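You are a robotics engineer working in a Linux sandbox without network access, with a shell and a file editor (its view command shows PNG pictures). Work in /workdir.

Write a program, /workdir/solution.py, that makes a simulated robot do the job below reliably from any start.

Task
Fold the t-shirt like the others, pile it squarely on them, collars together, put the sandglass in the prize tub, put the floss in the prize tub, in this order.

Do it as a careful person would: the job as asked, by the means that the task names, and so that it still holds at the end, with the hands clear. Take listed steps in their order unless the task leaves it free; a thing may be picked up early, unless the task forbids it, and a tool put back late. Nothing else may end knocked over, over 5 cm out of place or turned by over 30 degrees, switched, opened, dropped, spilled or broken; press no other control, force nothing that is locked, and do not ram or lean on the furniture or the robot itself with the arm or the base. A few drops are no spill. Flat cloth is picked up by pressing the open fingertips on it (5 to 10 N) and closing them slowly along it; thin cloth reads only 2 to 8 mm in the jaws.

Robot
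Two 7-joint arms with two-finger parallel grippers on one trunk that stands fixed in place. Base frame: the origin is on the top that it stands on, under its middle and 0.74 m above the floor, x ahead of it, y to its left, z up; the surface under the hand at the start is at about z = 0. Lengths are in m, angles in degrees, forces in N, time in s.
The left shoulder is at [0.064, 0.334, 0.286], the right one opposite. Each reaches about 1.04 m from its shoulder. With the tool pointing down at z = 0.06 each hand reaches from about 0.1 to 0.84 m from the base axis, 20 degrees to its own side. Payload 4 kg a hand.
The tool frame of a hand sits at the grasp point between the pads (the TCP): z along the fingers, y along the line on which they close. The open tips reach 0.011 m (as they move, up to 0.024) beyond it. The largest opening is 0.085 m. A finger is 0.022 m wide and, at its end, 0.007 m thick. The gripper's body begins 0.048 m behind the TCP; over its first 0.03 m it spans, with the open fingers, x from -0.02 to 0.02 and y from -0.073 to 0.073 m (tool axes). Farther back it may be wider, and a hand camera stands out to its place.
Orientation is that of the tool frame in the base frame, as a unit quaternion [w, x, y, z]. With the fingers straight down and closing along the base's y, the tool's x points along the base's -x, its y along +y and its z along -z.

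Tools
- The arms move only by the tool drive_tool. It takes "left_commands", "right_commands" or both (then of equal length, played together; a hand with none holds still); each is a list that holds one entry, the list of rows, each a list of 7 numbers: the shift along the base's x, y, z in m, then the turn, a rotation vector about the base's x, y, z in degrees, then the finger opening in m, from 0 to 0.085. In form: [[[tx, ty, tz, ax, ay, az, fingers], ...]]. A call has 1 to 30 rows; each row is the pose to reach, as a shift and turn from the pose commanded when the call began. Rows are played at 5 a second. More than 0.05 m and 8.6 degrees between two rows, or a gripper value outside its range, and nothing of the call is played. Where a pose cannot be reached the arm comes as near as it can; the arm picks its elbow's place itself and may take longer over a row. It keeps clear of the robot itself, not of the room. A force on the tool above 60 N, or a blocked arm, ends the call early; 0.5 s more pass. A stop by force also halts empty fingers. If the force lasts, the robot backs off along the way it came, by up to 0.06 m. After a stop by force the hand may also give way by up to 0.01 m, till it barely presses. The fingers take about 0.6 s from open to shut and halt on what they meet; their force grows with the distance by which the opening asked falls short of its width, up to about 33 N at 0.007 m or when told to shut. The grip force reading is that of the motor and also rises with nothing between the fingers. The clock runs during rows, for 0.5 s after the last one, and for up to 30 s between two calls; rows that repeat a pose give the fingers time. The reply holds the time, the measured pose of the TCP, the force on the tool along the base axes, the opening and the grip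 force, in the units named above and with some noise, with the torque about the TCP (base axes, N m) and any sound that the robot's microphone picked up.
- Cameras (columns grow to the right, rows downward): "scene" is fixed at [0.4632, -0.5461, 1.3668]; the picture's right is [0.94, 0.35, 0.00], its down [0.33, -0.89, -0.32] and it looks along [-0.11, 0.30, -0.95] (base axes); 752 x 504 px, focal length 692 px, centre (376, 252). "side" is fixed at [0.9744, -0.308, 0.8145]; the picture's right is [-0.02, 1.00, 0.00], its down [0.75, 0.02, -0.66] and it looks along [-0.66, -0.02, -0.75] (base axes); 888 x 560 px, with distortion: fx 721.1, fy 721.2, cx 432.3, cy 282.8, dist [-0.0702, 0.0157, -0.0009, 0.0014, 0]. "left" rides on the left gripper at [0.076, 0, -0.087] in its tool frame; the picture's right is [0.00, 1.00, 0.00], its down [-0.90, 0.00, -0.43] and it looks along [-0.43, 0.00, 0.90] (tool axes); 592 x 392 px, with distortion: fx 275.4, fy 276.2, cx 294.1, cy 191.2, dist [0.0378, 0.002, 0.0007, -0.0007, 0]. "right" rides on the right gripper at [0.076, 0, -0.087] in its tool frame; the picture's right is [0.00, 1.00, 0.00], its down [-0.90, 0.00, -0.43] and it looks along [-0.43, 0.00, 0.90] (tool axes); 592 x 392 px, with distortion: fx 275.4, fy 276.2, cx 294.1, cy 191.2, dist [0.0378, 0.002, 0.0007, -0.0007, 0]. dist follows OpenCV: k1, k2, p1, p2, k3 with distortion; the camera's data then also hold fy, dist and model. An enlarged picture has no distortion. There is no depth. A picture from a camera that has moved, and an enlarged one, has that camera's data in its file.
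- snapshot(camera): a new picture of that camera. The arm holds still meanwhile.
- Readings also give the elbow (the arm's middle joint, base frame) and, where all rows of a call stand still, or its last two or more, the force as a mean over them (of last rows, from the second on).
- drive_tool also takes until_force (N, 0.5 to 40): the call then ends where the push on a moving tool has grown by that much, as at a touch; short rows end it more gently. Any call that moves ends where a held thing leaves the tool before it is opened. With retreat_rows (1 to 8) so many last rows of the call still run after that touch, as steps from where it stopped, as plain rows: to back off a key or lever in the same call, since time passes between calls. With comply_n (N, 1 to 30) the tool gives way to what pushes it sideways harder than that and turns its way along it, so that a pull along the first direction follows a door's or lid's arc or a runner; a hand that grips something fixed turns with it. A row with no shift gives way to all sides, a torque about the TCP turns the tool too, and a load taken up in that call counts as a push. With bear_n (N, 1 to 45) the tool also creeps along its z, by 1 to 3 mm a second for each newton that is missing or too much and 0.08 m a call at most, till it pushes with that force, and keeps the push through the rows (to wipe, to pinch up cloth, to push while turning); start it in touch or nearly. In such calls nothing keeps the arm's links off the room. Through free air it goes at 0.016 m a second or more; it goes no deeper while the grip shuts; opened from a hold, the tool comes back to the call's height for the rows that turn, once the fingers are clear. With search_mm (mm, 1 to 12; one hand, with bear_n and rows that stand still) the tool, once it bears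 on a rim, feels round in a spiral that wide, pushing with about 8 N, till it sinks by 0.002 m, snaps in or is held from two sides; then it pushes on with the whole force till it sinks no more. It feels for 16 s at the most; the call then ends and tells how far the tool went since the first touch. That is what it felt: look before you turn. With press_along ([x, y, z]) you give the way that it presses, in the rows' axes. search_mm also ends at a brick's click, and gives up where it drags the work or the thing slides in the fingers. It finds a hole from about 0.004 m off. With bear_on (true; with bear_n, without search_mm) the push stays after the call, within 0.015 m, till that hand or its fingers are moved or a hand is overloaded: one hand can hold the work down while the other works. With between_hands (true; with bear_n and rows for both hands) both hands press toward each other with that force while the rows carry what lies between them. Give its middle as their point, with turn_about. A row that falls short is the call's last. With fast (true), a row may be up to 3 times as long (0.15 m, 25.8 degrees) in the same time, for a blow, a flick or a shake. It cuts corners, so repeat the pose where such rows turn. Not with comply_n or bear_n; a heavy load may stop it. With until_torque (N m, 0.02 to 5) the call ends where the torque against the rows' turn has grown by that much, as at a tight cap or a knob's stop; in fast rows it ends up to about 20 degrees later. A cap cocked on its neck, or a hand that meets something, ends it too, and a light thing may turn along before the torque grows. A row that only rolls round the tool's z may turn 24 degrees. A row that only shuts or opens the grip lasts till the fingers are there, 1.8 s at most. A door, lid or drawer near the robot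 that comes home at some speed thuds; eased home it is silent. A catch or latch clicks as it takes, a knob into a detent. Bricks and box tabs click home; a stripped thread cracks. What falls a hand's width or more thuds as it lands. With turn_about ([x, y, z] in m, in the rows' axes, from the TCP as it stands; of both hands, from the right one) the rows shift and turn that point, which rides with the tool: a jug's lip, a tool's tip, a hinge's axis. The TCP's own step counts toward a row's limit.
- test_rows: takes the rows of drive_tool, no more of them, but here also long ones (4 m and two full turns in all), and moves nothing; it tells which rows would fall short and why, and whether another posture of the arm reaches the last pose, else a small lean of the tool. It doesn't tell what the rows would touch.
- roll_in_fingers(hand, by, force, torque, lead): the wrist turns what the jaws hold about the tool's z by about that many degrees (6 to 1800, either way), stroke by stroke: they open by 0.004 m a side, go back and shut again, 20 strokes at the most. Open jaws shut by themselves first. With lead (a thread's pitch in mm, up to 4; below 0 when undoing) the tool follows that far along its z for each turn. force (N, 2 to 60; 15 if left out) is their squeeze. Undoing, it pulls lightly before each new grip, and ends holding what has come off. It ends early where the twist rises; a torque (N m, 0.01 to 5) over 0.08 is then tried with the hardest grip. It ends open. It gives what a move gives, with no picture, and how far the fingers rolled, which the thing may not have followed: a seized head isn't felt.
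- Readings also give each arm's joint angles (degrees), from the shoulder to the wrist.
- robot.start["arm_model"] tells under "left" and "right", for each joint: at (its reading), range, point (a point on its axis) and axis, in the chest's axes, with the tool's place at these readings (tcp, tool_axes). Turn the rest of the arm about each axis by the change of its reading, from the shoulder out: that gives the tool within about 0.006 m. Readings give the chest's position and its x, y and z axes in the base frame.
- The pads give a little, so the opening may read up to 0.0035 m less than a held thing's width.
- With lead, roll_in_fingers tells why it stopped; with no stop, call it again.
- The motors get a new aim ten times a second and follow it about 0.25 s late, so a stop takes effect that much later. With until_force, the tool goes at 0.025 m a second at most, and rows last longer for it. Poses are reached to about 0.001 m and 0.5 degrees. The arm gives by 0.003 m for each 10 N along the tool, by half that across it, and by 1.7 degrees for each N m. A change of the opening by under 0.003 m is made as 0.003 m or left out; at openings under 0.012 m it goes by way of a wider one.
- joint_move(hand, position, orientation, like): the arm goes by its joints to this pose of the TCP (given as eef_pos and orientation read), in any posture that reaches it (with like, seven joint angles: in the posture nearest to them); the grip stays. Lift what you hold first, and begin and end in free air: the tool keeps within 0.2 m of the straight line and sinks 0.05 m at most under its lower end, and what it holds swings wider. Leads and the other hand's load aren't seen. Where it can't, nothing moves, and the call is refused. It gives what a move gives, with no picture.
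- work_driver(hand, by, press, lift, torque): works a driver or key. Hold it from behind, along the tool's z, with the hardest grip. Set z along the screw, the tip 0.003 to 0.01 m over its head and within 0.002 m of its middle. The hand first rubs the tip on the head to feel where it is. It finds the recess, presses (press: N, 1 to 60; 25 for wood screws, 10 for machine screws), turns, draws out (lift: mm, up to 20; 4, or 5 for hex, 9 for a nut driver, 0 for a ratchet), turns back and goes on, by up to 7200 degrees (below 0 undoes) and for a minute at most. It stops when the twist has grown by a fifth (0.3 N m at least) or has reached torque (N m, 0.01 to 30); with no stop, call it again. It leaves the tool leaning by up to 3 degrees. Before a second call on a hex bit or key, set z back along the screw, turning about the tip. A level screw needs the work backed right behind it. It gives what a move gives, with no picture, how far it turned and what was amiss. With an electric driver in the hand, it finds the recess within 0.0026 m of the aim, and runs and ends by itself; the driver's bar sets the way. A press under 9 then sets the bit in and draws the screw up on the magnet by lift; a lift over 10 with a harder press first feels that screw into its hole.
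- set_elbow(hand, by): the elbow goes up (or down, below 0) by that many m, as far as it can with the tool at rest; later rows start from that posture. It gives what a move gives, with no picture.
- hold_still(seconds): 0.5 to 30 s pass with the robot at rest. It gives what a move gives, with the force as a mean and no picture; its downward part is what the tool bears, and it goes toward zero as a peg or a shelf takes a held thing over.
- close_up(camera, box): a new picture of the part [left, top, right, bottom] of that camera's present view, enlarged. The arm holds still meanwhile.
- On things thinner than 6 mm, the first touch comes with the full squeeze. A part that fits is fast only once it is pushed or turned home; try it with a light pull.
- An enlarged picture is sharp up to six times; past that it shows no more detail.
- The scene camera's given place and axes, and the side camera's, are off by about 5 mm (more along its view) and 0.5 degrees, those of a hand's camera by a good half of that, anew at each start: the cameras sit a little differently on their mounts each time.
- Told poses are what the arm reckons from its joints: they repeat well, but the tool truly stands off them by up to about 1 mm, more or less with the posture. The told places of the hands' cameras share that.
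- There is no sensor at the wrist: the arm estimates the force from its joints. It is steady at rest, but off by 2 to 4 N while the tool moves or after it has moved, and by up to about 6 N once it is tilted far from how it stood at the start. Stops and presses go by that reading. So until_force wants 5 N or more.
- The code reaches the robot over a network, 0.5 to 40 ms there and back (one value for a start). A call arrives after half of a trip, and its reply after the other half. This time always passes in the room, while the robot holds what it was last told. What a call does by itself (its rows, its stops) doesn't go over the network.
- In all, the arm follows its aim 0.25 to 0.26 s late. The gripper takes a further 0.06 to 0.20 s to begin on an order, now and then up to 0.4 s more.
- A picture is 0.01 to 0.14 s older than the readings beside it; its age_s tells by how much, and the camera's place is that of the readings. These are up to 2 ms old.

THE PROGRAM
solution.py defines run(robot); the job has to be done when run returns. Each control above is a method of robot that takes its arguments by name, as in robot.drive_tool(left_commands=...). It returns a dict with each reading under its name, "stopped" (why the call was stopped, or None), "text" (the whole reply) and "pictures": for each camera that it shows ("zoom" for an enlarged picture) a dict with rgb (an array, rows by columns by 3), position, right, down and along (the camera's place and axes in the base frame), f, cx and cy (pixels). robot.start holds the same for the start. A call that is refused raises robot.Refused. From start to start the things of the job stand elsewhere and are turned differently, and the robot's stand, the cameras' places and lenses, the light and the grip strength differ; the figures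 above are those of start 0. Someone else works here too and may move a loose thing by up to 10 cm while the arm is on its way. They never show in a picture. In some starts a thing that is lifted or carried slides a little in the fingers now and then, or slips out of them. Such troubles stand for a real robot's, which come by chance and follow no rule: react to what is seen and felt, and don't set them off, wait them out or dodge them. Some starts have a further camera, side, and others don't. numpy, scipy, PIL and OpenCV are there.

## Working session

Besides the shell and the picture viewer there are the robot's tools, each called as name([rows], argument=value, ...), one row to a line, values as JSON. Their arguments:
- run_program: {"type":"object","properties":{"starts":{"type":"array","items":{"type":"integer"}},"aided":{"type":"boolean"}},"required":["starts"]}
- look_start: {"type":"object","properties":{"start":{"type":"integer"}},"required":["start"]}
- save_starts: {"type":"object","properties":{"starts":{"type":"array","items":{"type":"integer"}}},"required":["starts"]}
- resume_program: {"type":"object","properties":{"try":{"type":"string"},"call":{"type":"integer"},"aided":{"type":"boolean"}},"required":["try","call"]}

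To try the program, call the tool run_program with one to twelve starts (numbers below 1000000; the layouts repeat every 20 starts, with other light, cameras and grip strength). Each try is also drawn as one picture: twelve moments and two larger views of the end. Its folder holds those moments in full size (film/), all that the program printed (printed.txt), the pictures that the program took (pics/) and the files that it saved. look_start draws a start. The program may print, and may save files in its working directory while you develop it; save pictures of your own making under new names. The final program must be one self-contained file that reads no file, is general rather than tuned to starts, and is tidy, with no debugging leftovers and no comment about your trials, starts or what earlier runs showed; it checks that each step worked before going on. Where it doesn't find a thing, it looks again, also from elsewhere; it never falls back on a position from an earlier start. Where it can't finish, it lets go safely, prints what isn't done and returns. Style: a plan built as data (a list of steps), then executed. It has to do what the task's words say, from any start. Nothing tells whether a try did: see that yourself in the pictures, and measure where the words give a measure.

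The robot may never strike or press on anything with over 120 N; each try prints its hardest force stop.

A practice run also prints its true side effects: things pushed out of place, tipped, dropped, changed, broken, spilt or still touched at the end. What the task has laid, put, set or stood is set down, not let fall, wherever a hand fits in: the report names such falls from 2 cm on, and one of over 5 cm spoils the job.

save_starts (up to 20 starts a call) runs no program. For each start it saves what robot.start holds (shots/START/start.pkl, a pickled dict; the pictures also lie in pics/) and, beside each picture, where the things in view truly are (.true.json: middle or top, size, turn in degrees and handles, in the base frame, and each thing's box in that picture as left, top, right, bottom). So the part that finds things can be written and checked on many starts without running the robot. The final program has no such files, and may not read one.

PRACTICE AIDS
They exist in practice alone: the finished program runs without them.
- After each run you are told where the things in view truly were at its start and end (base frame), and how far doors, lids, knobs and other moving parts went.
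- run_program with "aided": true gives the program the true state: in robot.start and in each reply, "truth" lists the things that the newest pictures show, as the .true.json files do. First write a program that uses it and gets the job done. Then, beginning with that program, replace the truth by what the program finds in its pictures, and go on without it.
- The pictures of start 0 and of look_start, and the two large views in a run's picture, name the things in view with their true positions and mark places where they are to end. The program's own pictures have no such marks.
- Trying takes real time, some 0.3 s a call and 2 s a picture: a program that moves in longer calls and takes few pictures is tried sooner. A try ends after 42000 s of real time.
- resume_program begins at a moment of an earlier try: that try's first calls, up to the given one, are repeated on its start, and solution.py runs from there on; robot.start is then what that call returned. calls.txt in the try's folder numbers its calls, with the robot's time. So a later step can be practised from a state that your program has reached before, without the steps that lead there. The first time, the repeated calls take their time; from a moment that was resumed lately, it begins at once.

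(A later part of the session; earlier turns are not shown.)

```bash
cd /workdir && ls && wc -l dev/*.py solution.py && cat dev/base.py
```

```text
dev
old
pics
runs
shots
solution.py
start0
states
v
   323 dev/base.py
    22 dev/brief.py
    21 dev/cls.py
    22 dev/col.py
    14 dev/dbg.py
    17 dev/e1.py
    17 dev/e2.py
    22 dev/e3.py
    53 dev/e4.py
    18 dev/e5.py
    33 dev/e6.py
    24 dev/e7.py
    43 dev/e8.py
    35 dev/e9.py
    16 dev/ecommon.py
   588 dev/job.py
    48 dev/kin.py
   113 dev/mock.py
    13 dev/mont.py
    14 dev/multi.py
     1 dev/only_prizes.py
    15 dev/ov.py
    15 dev/piles.py
    13 dev/pk.py
    40 dev/plan.py
    20 dev/probe.py
   129 dev/see.py
   214 dev/shirt.py
    28 dev/states.py
    22 dev/t1.py
    74 dev/trace.py
    19 dev/vis.py
  1382 solution.py
  3428 total
"""Spreads and folds a crumpled t-shirt, piles it, and puts the sandglass and the floss in the prize tub."""
import contextlib
import itertools
import math
from dataclasses import dataclass, replace

import cv2
import numpy as np
from scipy import ndimage, optimize
from scipy.spatial.transform import Rotation

HANDS = ("left", "right")
SIDE = {"left": 1, "right": -1}
OTHER = {"left": "right", "right": "left"}
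SHOULDER = {"left": np.array([0.06, 0.33, 0.286]), "right": np.array([0.06, -0.33, 0.286])}
UPPER_ARM, FOREARM, WRIST_TO_TCP = 0.421, 0.314, 0.31
CAMERA_ON_TOOL = np.array([0.076, 0.0, -0.087])
OPEN = 0.085
GIVE = 0.0006           # how far a pressing hand stands off its aim, for each newton
TIP = 0.024             # how far the shut fingertips stand beyond the TCP
UP = np.array([0.0, 0.0, 1.0])


class Trouble(Exception):
    """A step did not go as planned and may be tried again."""


class Spoiled(Trouble):
    """The shirt has to be spread anew."""


# ---------------------------------------------------------------- geometry

def norm(v):
    return np.linalg.norm(v, axis=-1)


def unit(v):
    v = np.asarray(v, float)
    return v / np.maximum(norm(v), 1e-9)[..., None]


def heading(v):
    return math.degrees(math.atan2(v[1], v[0]))


def toward(angle):
    return np.stack([np.cos(np.radians(angle)), np.sin(np.radians(angle))], -1)


def leftward(v):
    return np.stack([-v[..., 1], v[..., 0]], -1)


def wrap(angle, period=360.0):
    return (angle + period / 2) % period - period / 2


def at(xy, z):
    xy = np.asarray(xy, float)
    return np.concatenate([xy[..., :2], np.broadcast_to(z, xy.shape[:-1])[..., None]], -1)


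def outline_points(corners, spacing):
    corners = np.asarray(corners, float)
    return np.vstack([np.linspace(p, q, max(1, round(norm(q - p) / spacing)), endpoint=False)
                      for p, q in zip(corners, np.roll(corners, -1, 0))])


def inner_points(corners, spacing):
    corners = np.float32(corners)
    grid = itertools.product(*(np.arange(low, high, spacing) for low, high in zip(corners.min(0), corners.max(0))))
    return np.array([p for p in grid if cv2.pointPolygonTest(corners, (float(p[0]), float(p[1])), False) > 0])


def rectangle(x0, x1, y0, y1):
    return np.array([(x0, y0), (x1, y0), (x1, y1), (x0, y1)])


def mirrored(half):
    half = np.asarray(half, float)
    return np.vstack([half, half[::-1] * (1, -1)])


@dataclass
class Frame:
    """A place and a heading on the table."""
    origin: np.ndarray
    angle: float

    def world(self, local):
        u, local = toward(self.angle), np.asarray(local, float)
        return self.origin + local[..., :1] * u + local[..., 1:2] * leftward(u)

    def local(self, world):
        u, d = toward(self.angle), np.asarray(world, float)[..., :2] - self.origin
        return np.stack([d @ u, d @ leftward(u)], -1)

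    def ahead(self, distance):
        return Frame(self.world((distance, 0.0)), self.angle)


TABLE = Frame(np.zeros(2), 0.0)


# ---------------------------------------------------------------- reach
# A pose is [x, y, z, yaw, lean_x, lean_y, opening]: fingers down, turned by yaw (never wrapped, so that it
# follows the wrist's roll), then the tips swung toward the lean vector by its length in degrees.

def aim(pos=None, yaw=None, lean=None, grip=None):
    """A pose in which whatever is left out stays as it is."""
    pose = np.full(7, np.nan)
    for part, value in ((slice(0, 3), pos), (3, yaw), (slice(4, 6), lean), (6, grip)):
        if value is not None:
            pose[part] = value
    return pose


def swing(lean):
    return Rotation.from_rotvec([lean[1], -lean[0], 0.0], degrees=True)


def tool_rotation(pose):
    return swing(pose[4:6]) * Rotation.from_euler("yz", [180, pose[3]], degrees=True)


def outward(hand, pos):
    return heading(np.asarray(pos[:2]) - SHOULDER[hand][:2])


def skeleton(hand, tcp, lean):
    """Elbow, wrist and tool direction of an arm with its elbow up."""
    tilt = np.radians(norm(lean))
    tool = at(unit(lean) * np.sin(tilt)[..., None], -np.cos(tilt))
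    wrist = tcp - WRIST_TO_TCP * tool
    span = np.clip(norm(wrist - SHOULDER[hand]), 0.15, UPPER_ARM + FOREARM - 1e-3)[..., None]
    along = unit(wrist - SHOULDER[hand])
    foot = (UPPER_ARM ** 2 - FOREARM ** 2 + span ** 2) / (2 * span)
    rise = unit(UP - along * along[..., 2:]) * np.sqrt(np.maximum(UPPER_ARM ** 2 - foot ** 2, 0))
    return SHOULDER[hand] + along * foot + rise, wrist, tool


def strain(hand, tcp, lean=(0.0, 0.0)):
    """By about how many metres a pose lies outside the arm's easy reach."""
    elbow, wrist, tool = skeleton(hand, np.asarray(tcp, float), np.asarray(lean, float))
    span = norm(wrist - SHOULDER[hand])
    bend = np.degrees(np.arccos(np.clip((unit(wrist - elbow) * tool).sum(-1), -1, 1)))
    elbow_out = ((elbow - SHOULDER[hand])[..., :2] * unit((wrist - SHOULDER[hand])[..., :2])).sum(-1)
    return (np.maximum(0.25 - span, 0) + np.maximum(span - 0.70, 0) + 0.003 * np.maximum(bend - 108, 0)
            + 0.7 * np.maximum(0.04 - elbow_out, 0))


def least_lean(hand, tcp, direction=None, wish=(0.0, 0.0), most=70):
    """The lean nearest to the wish, varied along one direction, that brings a place into easy reach."""
    direction = outward(hand, tcp) if direction is None else direction
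    change = np.arange(-most, most + 1.0)
    leans = np.asarray(wish) + change[:, None] * toward(direction)
    return leans[np.argmin(strain(hand, tcp, leans) + 2e-4 * np.abs(change))]


def within_wrist(hand, pos, yaw):
    return float(np.clip(yaw, outward(hand, pos) + 15, outward(hand, pos) + 345))


def easy(hand, tcp, yaw, grip=None, lean=0.0):
    """A pose at this place, as near to the yaw and the outward lean as the arm easily allows."""
    wish = lean * toward(outward(hand, tcp))
    return aim(tcp, within_wrist(hand, tcp, yaw), least_lean(hand, tcp, wish=wish), grip)


def arm_gap(left_tcp, right_tcp):
    """The least distance between the middle lines of the two arms, with the fingers down."""
    chains = []
    for hand, tcp in zip(HANDS, (left_tcp, right_tcp)):
        elbow, wrist, _ = skeleton(hand, tcp, np.zeros(2))
        joints = [SHOULDER[hand] + 0 * tcp, elbow, wrist, tcp]
        chains.append(np.stack([p + (q - p) * k for p, q in zip(joints, joints[1:]) for k in (0, 0.33, 0.67)], -2))
    return norm(chains[0][..., :, None, :] - chains[1][..., None, :, :]).min((-1, -2))


def effort(frame, stations):
    """How awkward some (weight, height, {hand: point in the frame}) stations are for the arms."""
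    total = 0.0
    for weight, z, points in stations:
        tcp = {hand: at(frame.world(point), z) for hand, point in points.items()}
        for hand, place in tcp.items():
            out = unit((place - SHOULDER[hand])[..., :2])
            leans = (-10, 10, 30) if z > 0.2 else (0,)
            total = total + weight * np.min([strain(hand, place, lean * out) for lean in leans], 0)
        if len(tcp) == 2:
            wanted = np.minimum(0.17, norm(tcp["left"] - tcp["right"]) - 0.005)
            total = total + np.maximum(wanted - arm_gap(tcp["left"], tcp["right"]), 0)
    return total


def best_yaw(hand, yaw, stations, period=180.0):
    """The equivalent yaw that keeps the wrist farthest from its stop at all (place, added turn) stations."""
    options = yaw % period + period * np.arange(-2, 2 + 720 // period)
    off = [np.abs(options + turn - outward(hand, pos) - 180) for pos, turn in stations]
    return float(options[np.argmin(np.max(off, 0))])


# ---------------------------------------------------------------- motion

class Arms:
    """Plays absolute poses through drive_tool and keeps track of what was commanded."""

    def __init__(self, robot):
        self.robot, self.last, self.pose = robot, robot.start, {}
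        self.laden = dict.fromkeys(HANDS, False)
        for hand in HANDS:
            opening = self.opening(hand)
            self.pose[hand] = aim(grip=min(OPEN, opening) if opening > 0.015 else 0.0)
            self.sync(hand, anew=True)

    def opening(self, hand):
        return self.last[hand + "_opening"]

    def position(self, hand):
        return np.array(self.last[hand + "_eef_pos"], float)

    def sync(self, hand, anew=False):
        w, x, y, z = self.last[hand + "_orientation"]
        rotation, pose = Rotation.from_quat([x, y, z, w]), self.pose[hand]
        tool = rotation.apply(UP)
        pose[:3] = self.position(hand)
        pose[4:6] = unit(tool[:2]) * math.degrees(math.acos(np.clip(-tool[2], -1, 1)))
        if anew:
            pose[3] = outward(hand, pose) + 180 - SIDE[hand] * self.last[hand + "_joint angles"][6]
        pose[3] += wrap(heading((swing(pose[4:6]).inv() * rotation).apply([-1, 0, 0])) - pose[3])

    def rows(self, hand, track):
        start = self.pose[hand]
        back = tool_rotation(start).inv()
        return [[np.r_[p[:3] - start[:3], (tool_rotation(p) * back).as_rotvec(degrees=True), p[6]].tolist()
                 for p in track]]

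    def tracks(self, legs, fast):
        now = {h: self.pose[h].copy() for h in HANDS if any(h in leg for leg in legs)}
        tracks = {h: [] for h in now}
        longest, widest = (0.12, 20.0) if fast else (0.045, 7.0)
        for leg in legs:
            goal = {h: np.where(np.isnan(leg.get(h, aim())), now[h], leg.get(h, aim())) for h in now}
            count = max(leg.get("rows", 1), *(
                math.ceil(max(norm((goal[h] - now[h])[:3]) / min(longest, leg.get("step", longest)),
                              norm((goal[h] - now[h])[3:6]) / widest)) for h in now))
            for h in now:
                track = np.linspace(now[h], goal[h], count + 1)[1:]
                track[:, 6] = goal[h][6]
                tracks[h].extend(track)
            now = goal
        return tracks

    def commands(self, tracks):
        return {hand + "_commands": self.rows(hand, track) for hand, track in tracks.items()}

    def move(self, *legs, fast=False, **options):
        """Plays legs of the form {hand: pose, "rows": least rows, "step": longest row}; tells if it got there."""
        tracks = self.tracks(legs, fast)
        if fast:
            options["fast"] = True
        for first in range(0, len(next(iter(tracks.values()))), 30):
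            part = {hand: track[first:first + 30] for hand, track in tracks.items()}
            self.last = self.robot.drive_tool(**self.commands(part), **options)
            short = any(norm(self.position(hand) - track[-1][:3]) > 0.012 for hand, track in part.items())
            for hand, track in part.items():
                self.pose[hand] = track[-1].copy()
                if short or self.last["stopped"] or "bear_n" in options:
                    self.sync(hand)
                    self.pose[hand][2] -= GIVE * options.get("bear_n", 0)
            if short or self.last["stopped"]:
                return False
        return True

    def verdict(self, *legs):
        """What the robot says of a path, without moving."""
        tracks = self.tracks(legs, fast=True)
        count = len(next(iter(tracks.values())))
        picks = np.linspace(0, count - 1, min(count, 30)).round().astype(int)
        try:
            return self.robot.test_rows(**self.commands({hand: np.array(t)[picks] for hand, t in tracks.items()}))["text"]
        except self.robot.Refused:
            return "it would fall short"

    def reaches(self, *legs):
        return "fall short" not in self.verdict(*legs)

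    def go_straight(self, goals):
        """Takes the hands straight to their poses unless the robot would meet itself on the way."""
        return "would meet" not in self.verdict(goals) and self.move(goals, {hand: aim() for hand in goals}, fast=True)

    def repose(self, hand, pose):
        """Takes an empty hand to a pose by its joints, into the plain elbow-up posture."""
        x, y, z, w = tool_rotation(pose).as_quat()
        out = outward(hand, pose)
        like = [-SIDE[hand] * out, 20, 0, 80, 0, 80, SIDE[hand] * (180 + out - pose[3])]
        try:
            self.last = self.robot.joint_move(hand=hand, position=pose[:3].tolist(), orientation=[w, x, y, z], like=like)
        except self.robot.Refused:
            return
        self.sync(hand, anew=True)

    def raise_elbow(self, hand):
        pose = self.pose[hand]
        droop = skeleton(hand, pose[:3], pose[4:6])[0][2] - self.last[hand + "_elbow"][2]
        if droop > 0.015:
            with contextlib.suppress(self.robot.Refused):
                self.last = self.robot.set_elbow(hand=hand, by=float(droop))

    def travel(self, goals):
        """Takes the hands through free air to full poses, mending an awkward posture on the way."""
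        arrived = self.go_straight(goals)
        for hand, pose in goals.items():
            self.raise_elbow(hand)
            joints = self.last[hand + "_joint angles"]
            if abs(joints[2]) > 70 or joints[1] < -15 or norm(self.position(hand) - pose[:3]) > 0.012:
                self.repose(hand, pose)
                arrived = False
        arrived = arrived or self.go_straight(goals)
        for hand in goals:
            self.pose[hand][:3] = self.position(hand)
        return arrived
```

```bash
cd /workdir && cat dev/see.py dev/shirt.py
```

```text
# ---------------------------------------------------------------- top views
# A top view is the table seen from straight above: rows run along x, columns along y.

RES = 0.001
MAP_CORNER, MAP_SHAPE = np.array([0.0, -0.75]), (850, 1500)
CLEAR_BOX = [106, 0, 482, 234]      # the part of a hand camera's picture that open fingers leave free
NEAR_BOX = [106, 40, 482, 340]      # the part that shows what lies under the fingers


def to_cell(xy):
    return (np.asarray(xy)[..., :2] - MAP_CORNER) / RES


def to_table(cell):
    return np.asarray(cell) * RES + MAP_CORNER


def sample(image, xy, order=0):
    return ndimage.map_coordinates(image, np.moveaxis(to_cell(xy), -1, 0), order=order, mode="nearest")


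def painted(polygon):
    mask = np.zeros(MAP_SHAPE, np.uint8)
    cv2.fillPoly(mask, [np.round(to_cell(polygon)[:, ::-1]).astype(np.int32)], 1)
    return mask > 0


def distance_to(mask):
    return cv2.distanceTransform((~mask).astype(np.uint8), cv2.DIST_L2, 5) * RES


def points_of(mask):
    return to_table(np.argwhere(mask))


def area_of(mask):
    return np.count_nonzero(mask) * RES ** 2


def contour_of(mask):
    contours = cv2.findContours(mask.astype(np.uint8), cv2.RETR_EXTERNAL, cv2.CHAIN_APPROX_NONE)[0]
    return to_table(max(contours, key=cv2.contourArea)[:, 0, ::-1])


def blobs(mask, least_area):
    """The connected parts of a mask, largest first."""
    count, labels, stats, _ = cv2.connectedComponentsWithStats(mask.astype(np.uint8))
    order = sorted(range(1, count), key=lambda k: -stats[k, cv2.CC_STAT_AREA])
    return [labels == k for k in order if stats[k, cv2.CC_STAT_AREA] * RES ** 2 >= least_area]


def enclosing_box(points):
    """The least rectangle round some points: its frame, x along the long side, and its two sides."""
    (x, y), (a, b), angle = cv2.minAreaRect(np.asarray(points, np.float32) * 1000)
    return Frame(np.array([x, y]) / 1000, angle if a >= b else angle + 90), max(a, b) / 1000, min(a, b) / 1000


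def top_view(pictures, z=0.0):
    """Maps enlarged pictures onto the level z; gives colours and where they are known. Earlier pictures win."""
    rgb, seen = np.zeros(MAP_SHAPE + (3,), np.uint8), np.zeros(MAP_SHAPE, bool)
    for p in pictures:
        lens = np.array([[p["f"], 0, p["cx"]], [0, p["f"], p["cy"]], [0, 0, 1]])
        plane = np.column_stack([[0, RES, 0], [RES, 0, 0], at(MAP_CORNER, z) - p["position"]])
        warp = lens @ np.array([p["right"], p["down"], p["along"]]) @ plane
        layer, inside = (cv2.warpPerspective(image, warp, MAP_SHAPE[::-1], flags=cv2.INTER_LINEAR | cv2.WARP_INVERSE_MAP)
                         for image in (p["rgb"], np.full(p["rgb"].shape[:2], 255, np.uint8)))
        new = (inside == 255) & ~seen
        rgb[new], seen = layer[new], seen | new
    return rgb, seen


def filled(mask):
    return painted(contour_of(mask))


def grown(mask, margin):
    return distance_to(mask) <= margin


def hues(rgb):
    """The logarithms of red over green and of blue over green."""
    r, g, b = cv2.split(np.log(cv2.GaussianBlur(rgb, (0, 0), 1.0).astype(np.float32) + 4))
    return r - g, b - g


def table_colour(rgb):
    """The colour of the commonest hue in a picture."""
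    red, blue_ = hues(rgb)
    counts, reds, blues = np.histogram2d(red.ravel(), blue_.ravel(), 40, [[-0.6, 0.2], [-0.3, 0.5]])
    i, j = np.unravel_index(np.argmax(ndimage.gaussian_filter(counts, 1.0)), counts.shape)
    return np.median(rgb[np.hypot(red - reds[i] - 0.01, blue_ - blues[j] - 0.01) < 0.07], 0)


# These tests take pictures that are balanced so that the table looks grey.

def orange(rgb):
    red, blue_ = hues(rgb)
    return (red > 0.26) & (red - blue_ > 0.6)


def green(rgb):
    red, blue_ = hues(rgb)
    return (red < -0.1) & (blue_ < -0.14)


def purple(rgb):
    red, blue_ = hues(rgb)
    return (red > 0.2) & (blue_ > 0.22)


def blue(rgb):
    red, blue_ = hues(rgb)
    return (red < -0.17) & (blue_ > 0.2)


def far_edge(rgb, seen):
    """Where the grey of the table ends, along x."""
    middle = seen & painted(rectangle(0.4, 0.85, -0.4, 0.4))
    red, blue_ = hues(rgb)
    grey = middle & (np.abs(red - blue_) < 0.13)
    rows = np.flatnonzero(grey.sum(1) > 0.45 * np.maximum(middle.sum(1), 100))
    return rows.max() * RES + MAP_CORNER[0] if len(rows) else 0.6


def print_on(mask, cloth):
    """The white print: the largest hole in a patch of cloth."""
    holes = blobs(mask & ~cloth, 0.0008)
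    return holes[0] if holes else np.zeros(MAP_SHAPE, bool)


# ---------------------------------------------------------------- the shirt
# The shirt's frame has its origin in the middle of the hem and its x toward the collar.

UNDERARM, SLEEVE_TIP = (0.255, 0.158), (0.328, 0.248)
BODY = mirrored([(0.0, 0.158), UNDERARM, (0.365, 0.135), (0.43, 0.052), (0.42, 0.0)])
SHIRT = mirrored([(0.0, 0.158), UNDERARM, (0.25, 0.197), SLEEVE_TIP, (0.37, 0.185), (0.437, 0.052), (0.426, 0.0)])
HEM_CORNERS, SLEEVE_TIPS = mirrored([(0.0, 0.158)]), mirrored([(0.3, 0.245)])
LAID_BY_SLEEVES = mirrored([(0.0, 0.158), (0.24, 0.158), (0.28, 0.235), (0.3, 0.22), (0.285, 0.0)])
LAID_ASKEW = np.vstack([mirrored([(0.292, 0.243), (0.378, 0.135), (0.425, 0.051), (0.408, 0.0)]),
                        [(0.222, -0.184), (0.247, -0.158), (0.0, -0.158)]])     # from a sleeve and the opposite corner
HALF_WIDTH = 0.09       # of a folded shirt
FLAP = 0.069            # how much of each side is folded in
PRINT_TO_SHOULDER = 0.132
HAND_SPREAD = 0.065     # the two hands hold a folded shirt this far from its middle line
BITE = 0.026            # how much of an edge a pinch takes
ON_CLOTH = 0.029        # the height of the TCP when the fingertips just meet flat cloth
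PACKET = rectangle(0.0, 0.212, -HALF_WIDTH, HALF_WIDTH)

FOLD_STATIONS = [
    (1.0, 0.03, {"left": (0.02, -0.15), "right": (0.3, -0.2)}),
    (1.0, 0.03, {"right": (0.02, 0.15), "left": (0.3, 0.2)}),
    (1.0, 0.03, {"left": (0.4, HAND_SPREAD), "right": (0.4, -HAND_SPREAD)}),
    (1.0, 0.03, {"left": (0.015, HAND_SPREAD), "right": (0.015, -HAND_SPREAD)}),
]


def folded(outline, sides):
    """An outline with the given sides (-1 right, 1 left) folded in."""
    points = outline_points(outline, 0.004)
    points[:, 1] = np.clip(points[:, 1], -HALF_WIDTH if -1 in sides else -1, HALF_WIDTH if 1 in sides else 1)
    return points


@dataclass
class Grip:
    """A pinch: where the fingertips shut and, on an edge, the way into the cloth and the tilt that way."""
    xy: np.ndarray
    yaw: float
    opening: float = 0.04
    inward: tuple = (0.0, 0.0)
    tilt: float = 0.0

    def pose(self, hand, z, share=1.0):
        """The pose with a share of the opening left; on an edge the inner finger keeps its place."""
        lean = least_lean(hand, at(self.xy, ON_CLOTH), self.yaw, np.multiply(self.inward, self.tilt), 15)
        xy = self.xy - np.multiply(self.inward, share * self.opening / 2) - TIP * np.radians(lean)
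        return aim(at(xy, z), self.yaw, lean, share * self.opening)


def edge_grip(edge, inward, yaw, bite=BITE, tilt=5.0):
    """A pinch with one finger down on the table outside an edge, which it sweeps against the other."""
    return Grip(edge + bite * toward(inward), yaw, bite + 0.012, toward(inward), tilt)


@dataclass
class Match:
    """How an outline lies on the cloth: the share of it that is covered, and the cloth's share outside it."""
    frame: Frame
    cover: float
    stray: float

    @property
    def fit(self):
        return self.cover - self.stray


class Cloth:
    """The loose shirt as seen from above."""

    def __init__(self, blob):
        self.mask = filled(blob)
        self.print = print_on(self.mask, blob)
        self.points, self.contour = points_of(self.mask), contour_of(self.mask)
        self.centre = self.points.mean(0)
        self.outside = distance_to(self.mask) - distance_to(~self.mask)

    def hem_error(self, frame):
        """How far the cloth's edge is at most from the hem and the lower sides of a shirt in this frame."""
        rim = outline_points(rectangle(0.0, 0.2, -0.158, 0.158), 0.01)
        return np.abs(sample(self.outside, frame.world(rim[rim[:, 0] < 0.12]), 1)).max()

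    def sleeves_show(self, frame):
        """Whether both sleeves lie beside the body rather than under it."""
        a, b = frame.local(self.points).T
        return min(np.count_nonzero((a > 0.22) & (side * b > 0.165)) for side in (1, -1)) * RES ** 2 > 0.0016

    def tip_near(self, place, within=0.045):
        """The outermost point of the cloth near a place."""
        away = norm(self.contour - place)
        near = self.contour[away <= max(within, away.min() + 0.01)]
        return near[np.argmax(near @ unit(place - self.centre))]

    def tip_grip(self, tip):
        """A pinch on a tip, across the line from there into the cloth."""
        inward = unit(self.points[norm(self.points - tip) < 0.05].mean(0) - tip)
        return Grip(tip + 0.018 * inward, heading(inward))

    def hem_grips(self, frame):
        """Pinches on the hem next to its left and right corners."""
        left, right = (self.tip_near(corner, 0.03) for corner in frame.world(HEM_CORNERS))
        hem, inset = Frame((left + right) / 2, heading(left - right) - 90), norm(left - right) / 2 - 0.018
        return [edge_grip(hem.world((self.extent(hem, 0, -1, (b - 0.008, b + 0.008)), b)), hem.angle, hem.angle + 90)
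                for b in (inset, -inset)]

    def extent(self, frame, axis, sign, band):
        """How far the cloth reaches along one of a frame's axes, within a band of the other."""
        local = frame.local(self.points)
        inside = local[(local[:, 1 - axis] >= min(band)) & (local[:, 1 - axis] <= max(band))]
        if len(inside) < 50:
            raise Spoiled("there is no cloth where the shirt should lie")
        return sign * np.percentile(sign * inside[:, axis], 99.8)

    def edge(self, frame, side, start, end):
        """Where a side's edge runs for the most part between two places along a frame."""
        return np.median([self.extent(frame, 1, side, (a, a + 0.01)) for a in np.arange(start, end, 0.01)])

    def match(self, core, whole, angles=range(0, 360, 6)):
        """Lays an outline on the cloth; what is in the whole but not in its core may be tucked away."""
        rim = np.vstack([outline_points(core, 0.008), outline_points(whole, 0.008)])
        inner = inner_points(whole, 0.014)
        near_edge, soft_mask = np.exp(-(self.outside / 0.009) ** 2), np.clip(0.5 - self.outside / 0.016, 0, 1)

        def score(frame):
            return 0.5 * sample(near_edge, frame.world(rim), 1).mean(-1) + sample(soft_mask, frame.world(inner), 1).mean(-1)

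        shifts = np.array(list(itertools.product(np.arange(-0.06, 0.061, 0.012), repeat=2)))
        guesses = []
        for angle in angles:
            origins = Frame(self.centre + shifts, angle).world(-inner.mean(0))
            scores = score(Frame(origins[:, None], angle))
            guesses.append((scores.max(), *origins[np.argmax(scores)] * 200, angle))
        fits = [optimize.minimize(lambda p: -score(Frame(p[:2] / 200, p[2])), guess[1:], method="Nelder-Mead",
                                  options={"initial_simplex": guess[1:] + np.eye(4, 3), "xatol": 0.05})
                for guess in sorted(guesses)[-4:]]
        x, y, angle = min(fits, key=lambda fit: fit.fun).x
        frame = Frame(np.array([x, y]) / 200, wrap(angle))
        core_mask = painted(frame.world(core))
        stray = self.mask & ~grown(painted(frame.world(whole)), 0.012)
        return Match(frame, area_of(core_mask & (self.outside < 0.006)) / area_of(core_mask),
                     area_of(stray) / area_of(core_mask))


@dataclass
class Pile:
    """The folded shirts: the frame is in their middle, with x from the collars to the fold."""
    frame: Frame
    length: float
    width: float
    top: float

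    def zone(self, margin):
        a, b = self.length / 2 + margin, self.width / 2 + margin
        return painted(self.frame.world(rectangle(-a, a, -b, b)))


def folded_shirts(rgb, seen):
    """The patches of a top view that are wholly in view and look like a folded shirt, each with its print."""
    cloth, found = orange(rgb) & seen, []
    for blob in blobs(cloth, 0.015):
        mask = filled(blob)
        frame, length, width = enclosing_box(contour_of(mask))
        tooth = print_on(mask, cloth)
        if tooth.any() and area_of(mask) > 0.83 * length * width and 0.15 < width < length < 0.28:
            found.append((mask, tooth))
    return found


# ---------------------------------------------------------------- looking

class Eyes:
    """Takes pictures with the hands' cameras."""

    def __init__(self, robot, arms):
        self.robot, self.arms, self.gain = robot, arms, {}

    def picture(self, hand, box=CLEAR_BOX):
        picture = dict(self.robot.close_up(camera=hand, box=box)["pictures"]["zoom"])
        rgb = np.asarray(picture["rgb"], np.uint8)
        if hand not in self.gain:
            self.gain[hand] = 110 / table_colour(rgb)
        picture["rgb"] = np.clip(rgb * self.gain[hand], 0, 255).astype(np.uint8)
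        return picture

    @staticmethod
    def view(hands, xy, height, yaws):
        """The hand and pose that best bring a camera straight over a place, as high as asked if that is in reach."""
        options = []
        for hand, yaw, z in itertools.product(hands, yaws, height - np.arange(0, 0.15, 0.02)):
            pose = aim((0, 0, 0), yaw, -12 * toward(yaw))
            pose[:3] = at(xy, max(z, 0.26)) - tool_rotation(pose).apply(CAMERA_ON_TOOL)
            cost = strain(hand, pose[:3], pose[4:6]) + 0.4 * (height - z) + 3e-4 * abs(yaw - 180)
            options.append((cost + abs(within_wrist(hand, pose, yaw) - yaw) - 0.02 * SIDE[hand] * xy[1], hand, pose))
        return min(options, key=lambda option: option[0])[1:]

    def look(self, xy, height, hands=HANDS, yaws=(180, 135, 225, 90, 270)):
        """A picture from above a place, with the other hand out of the way."""
        hand, pose = self.view(hands, xy, height, yaws)
        if not self.arms.laden[hand]:
            pose[6] = OPEN
        self.arms.travel({hand: pose, OTHER[hand]: rest_pose(OTHER[hand])})
        return self.picture(hand)

    def look_with_both(self, x, spread):
        goals = dict(self.view([hand], (x, SIDE[hand] * spread), 0.63, [180]) for hand in HANDS)
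        for pose in goals.values():
            pose[6] = OPEN
        self.arms.travel(goals)
        return [self.picture(hand) for hand in HANDS]


def rest_pose(hand):
    return aim((0.46, SIDE[hand] * 0.37, 0.26), 180.0, (0.0, 0.0))
```

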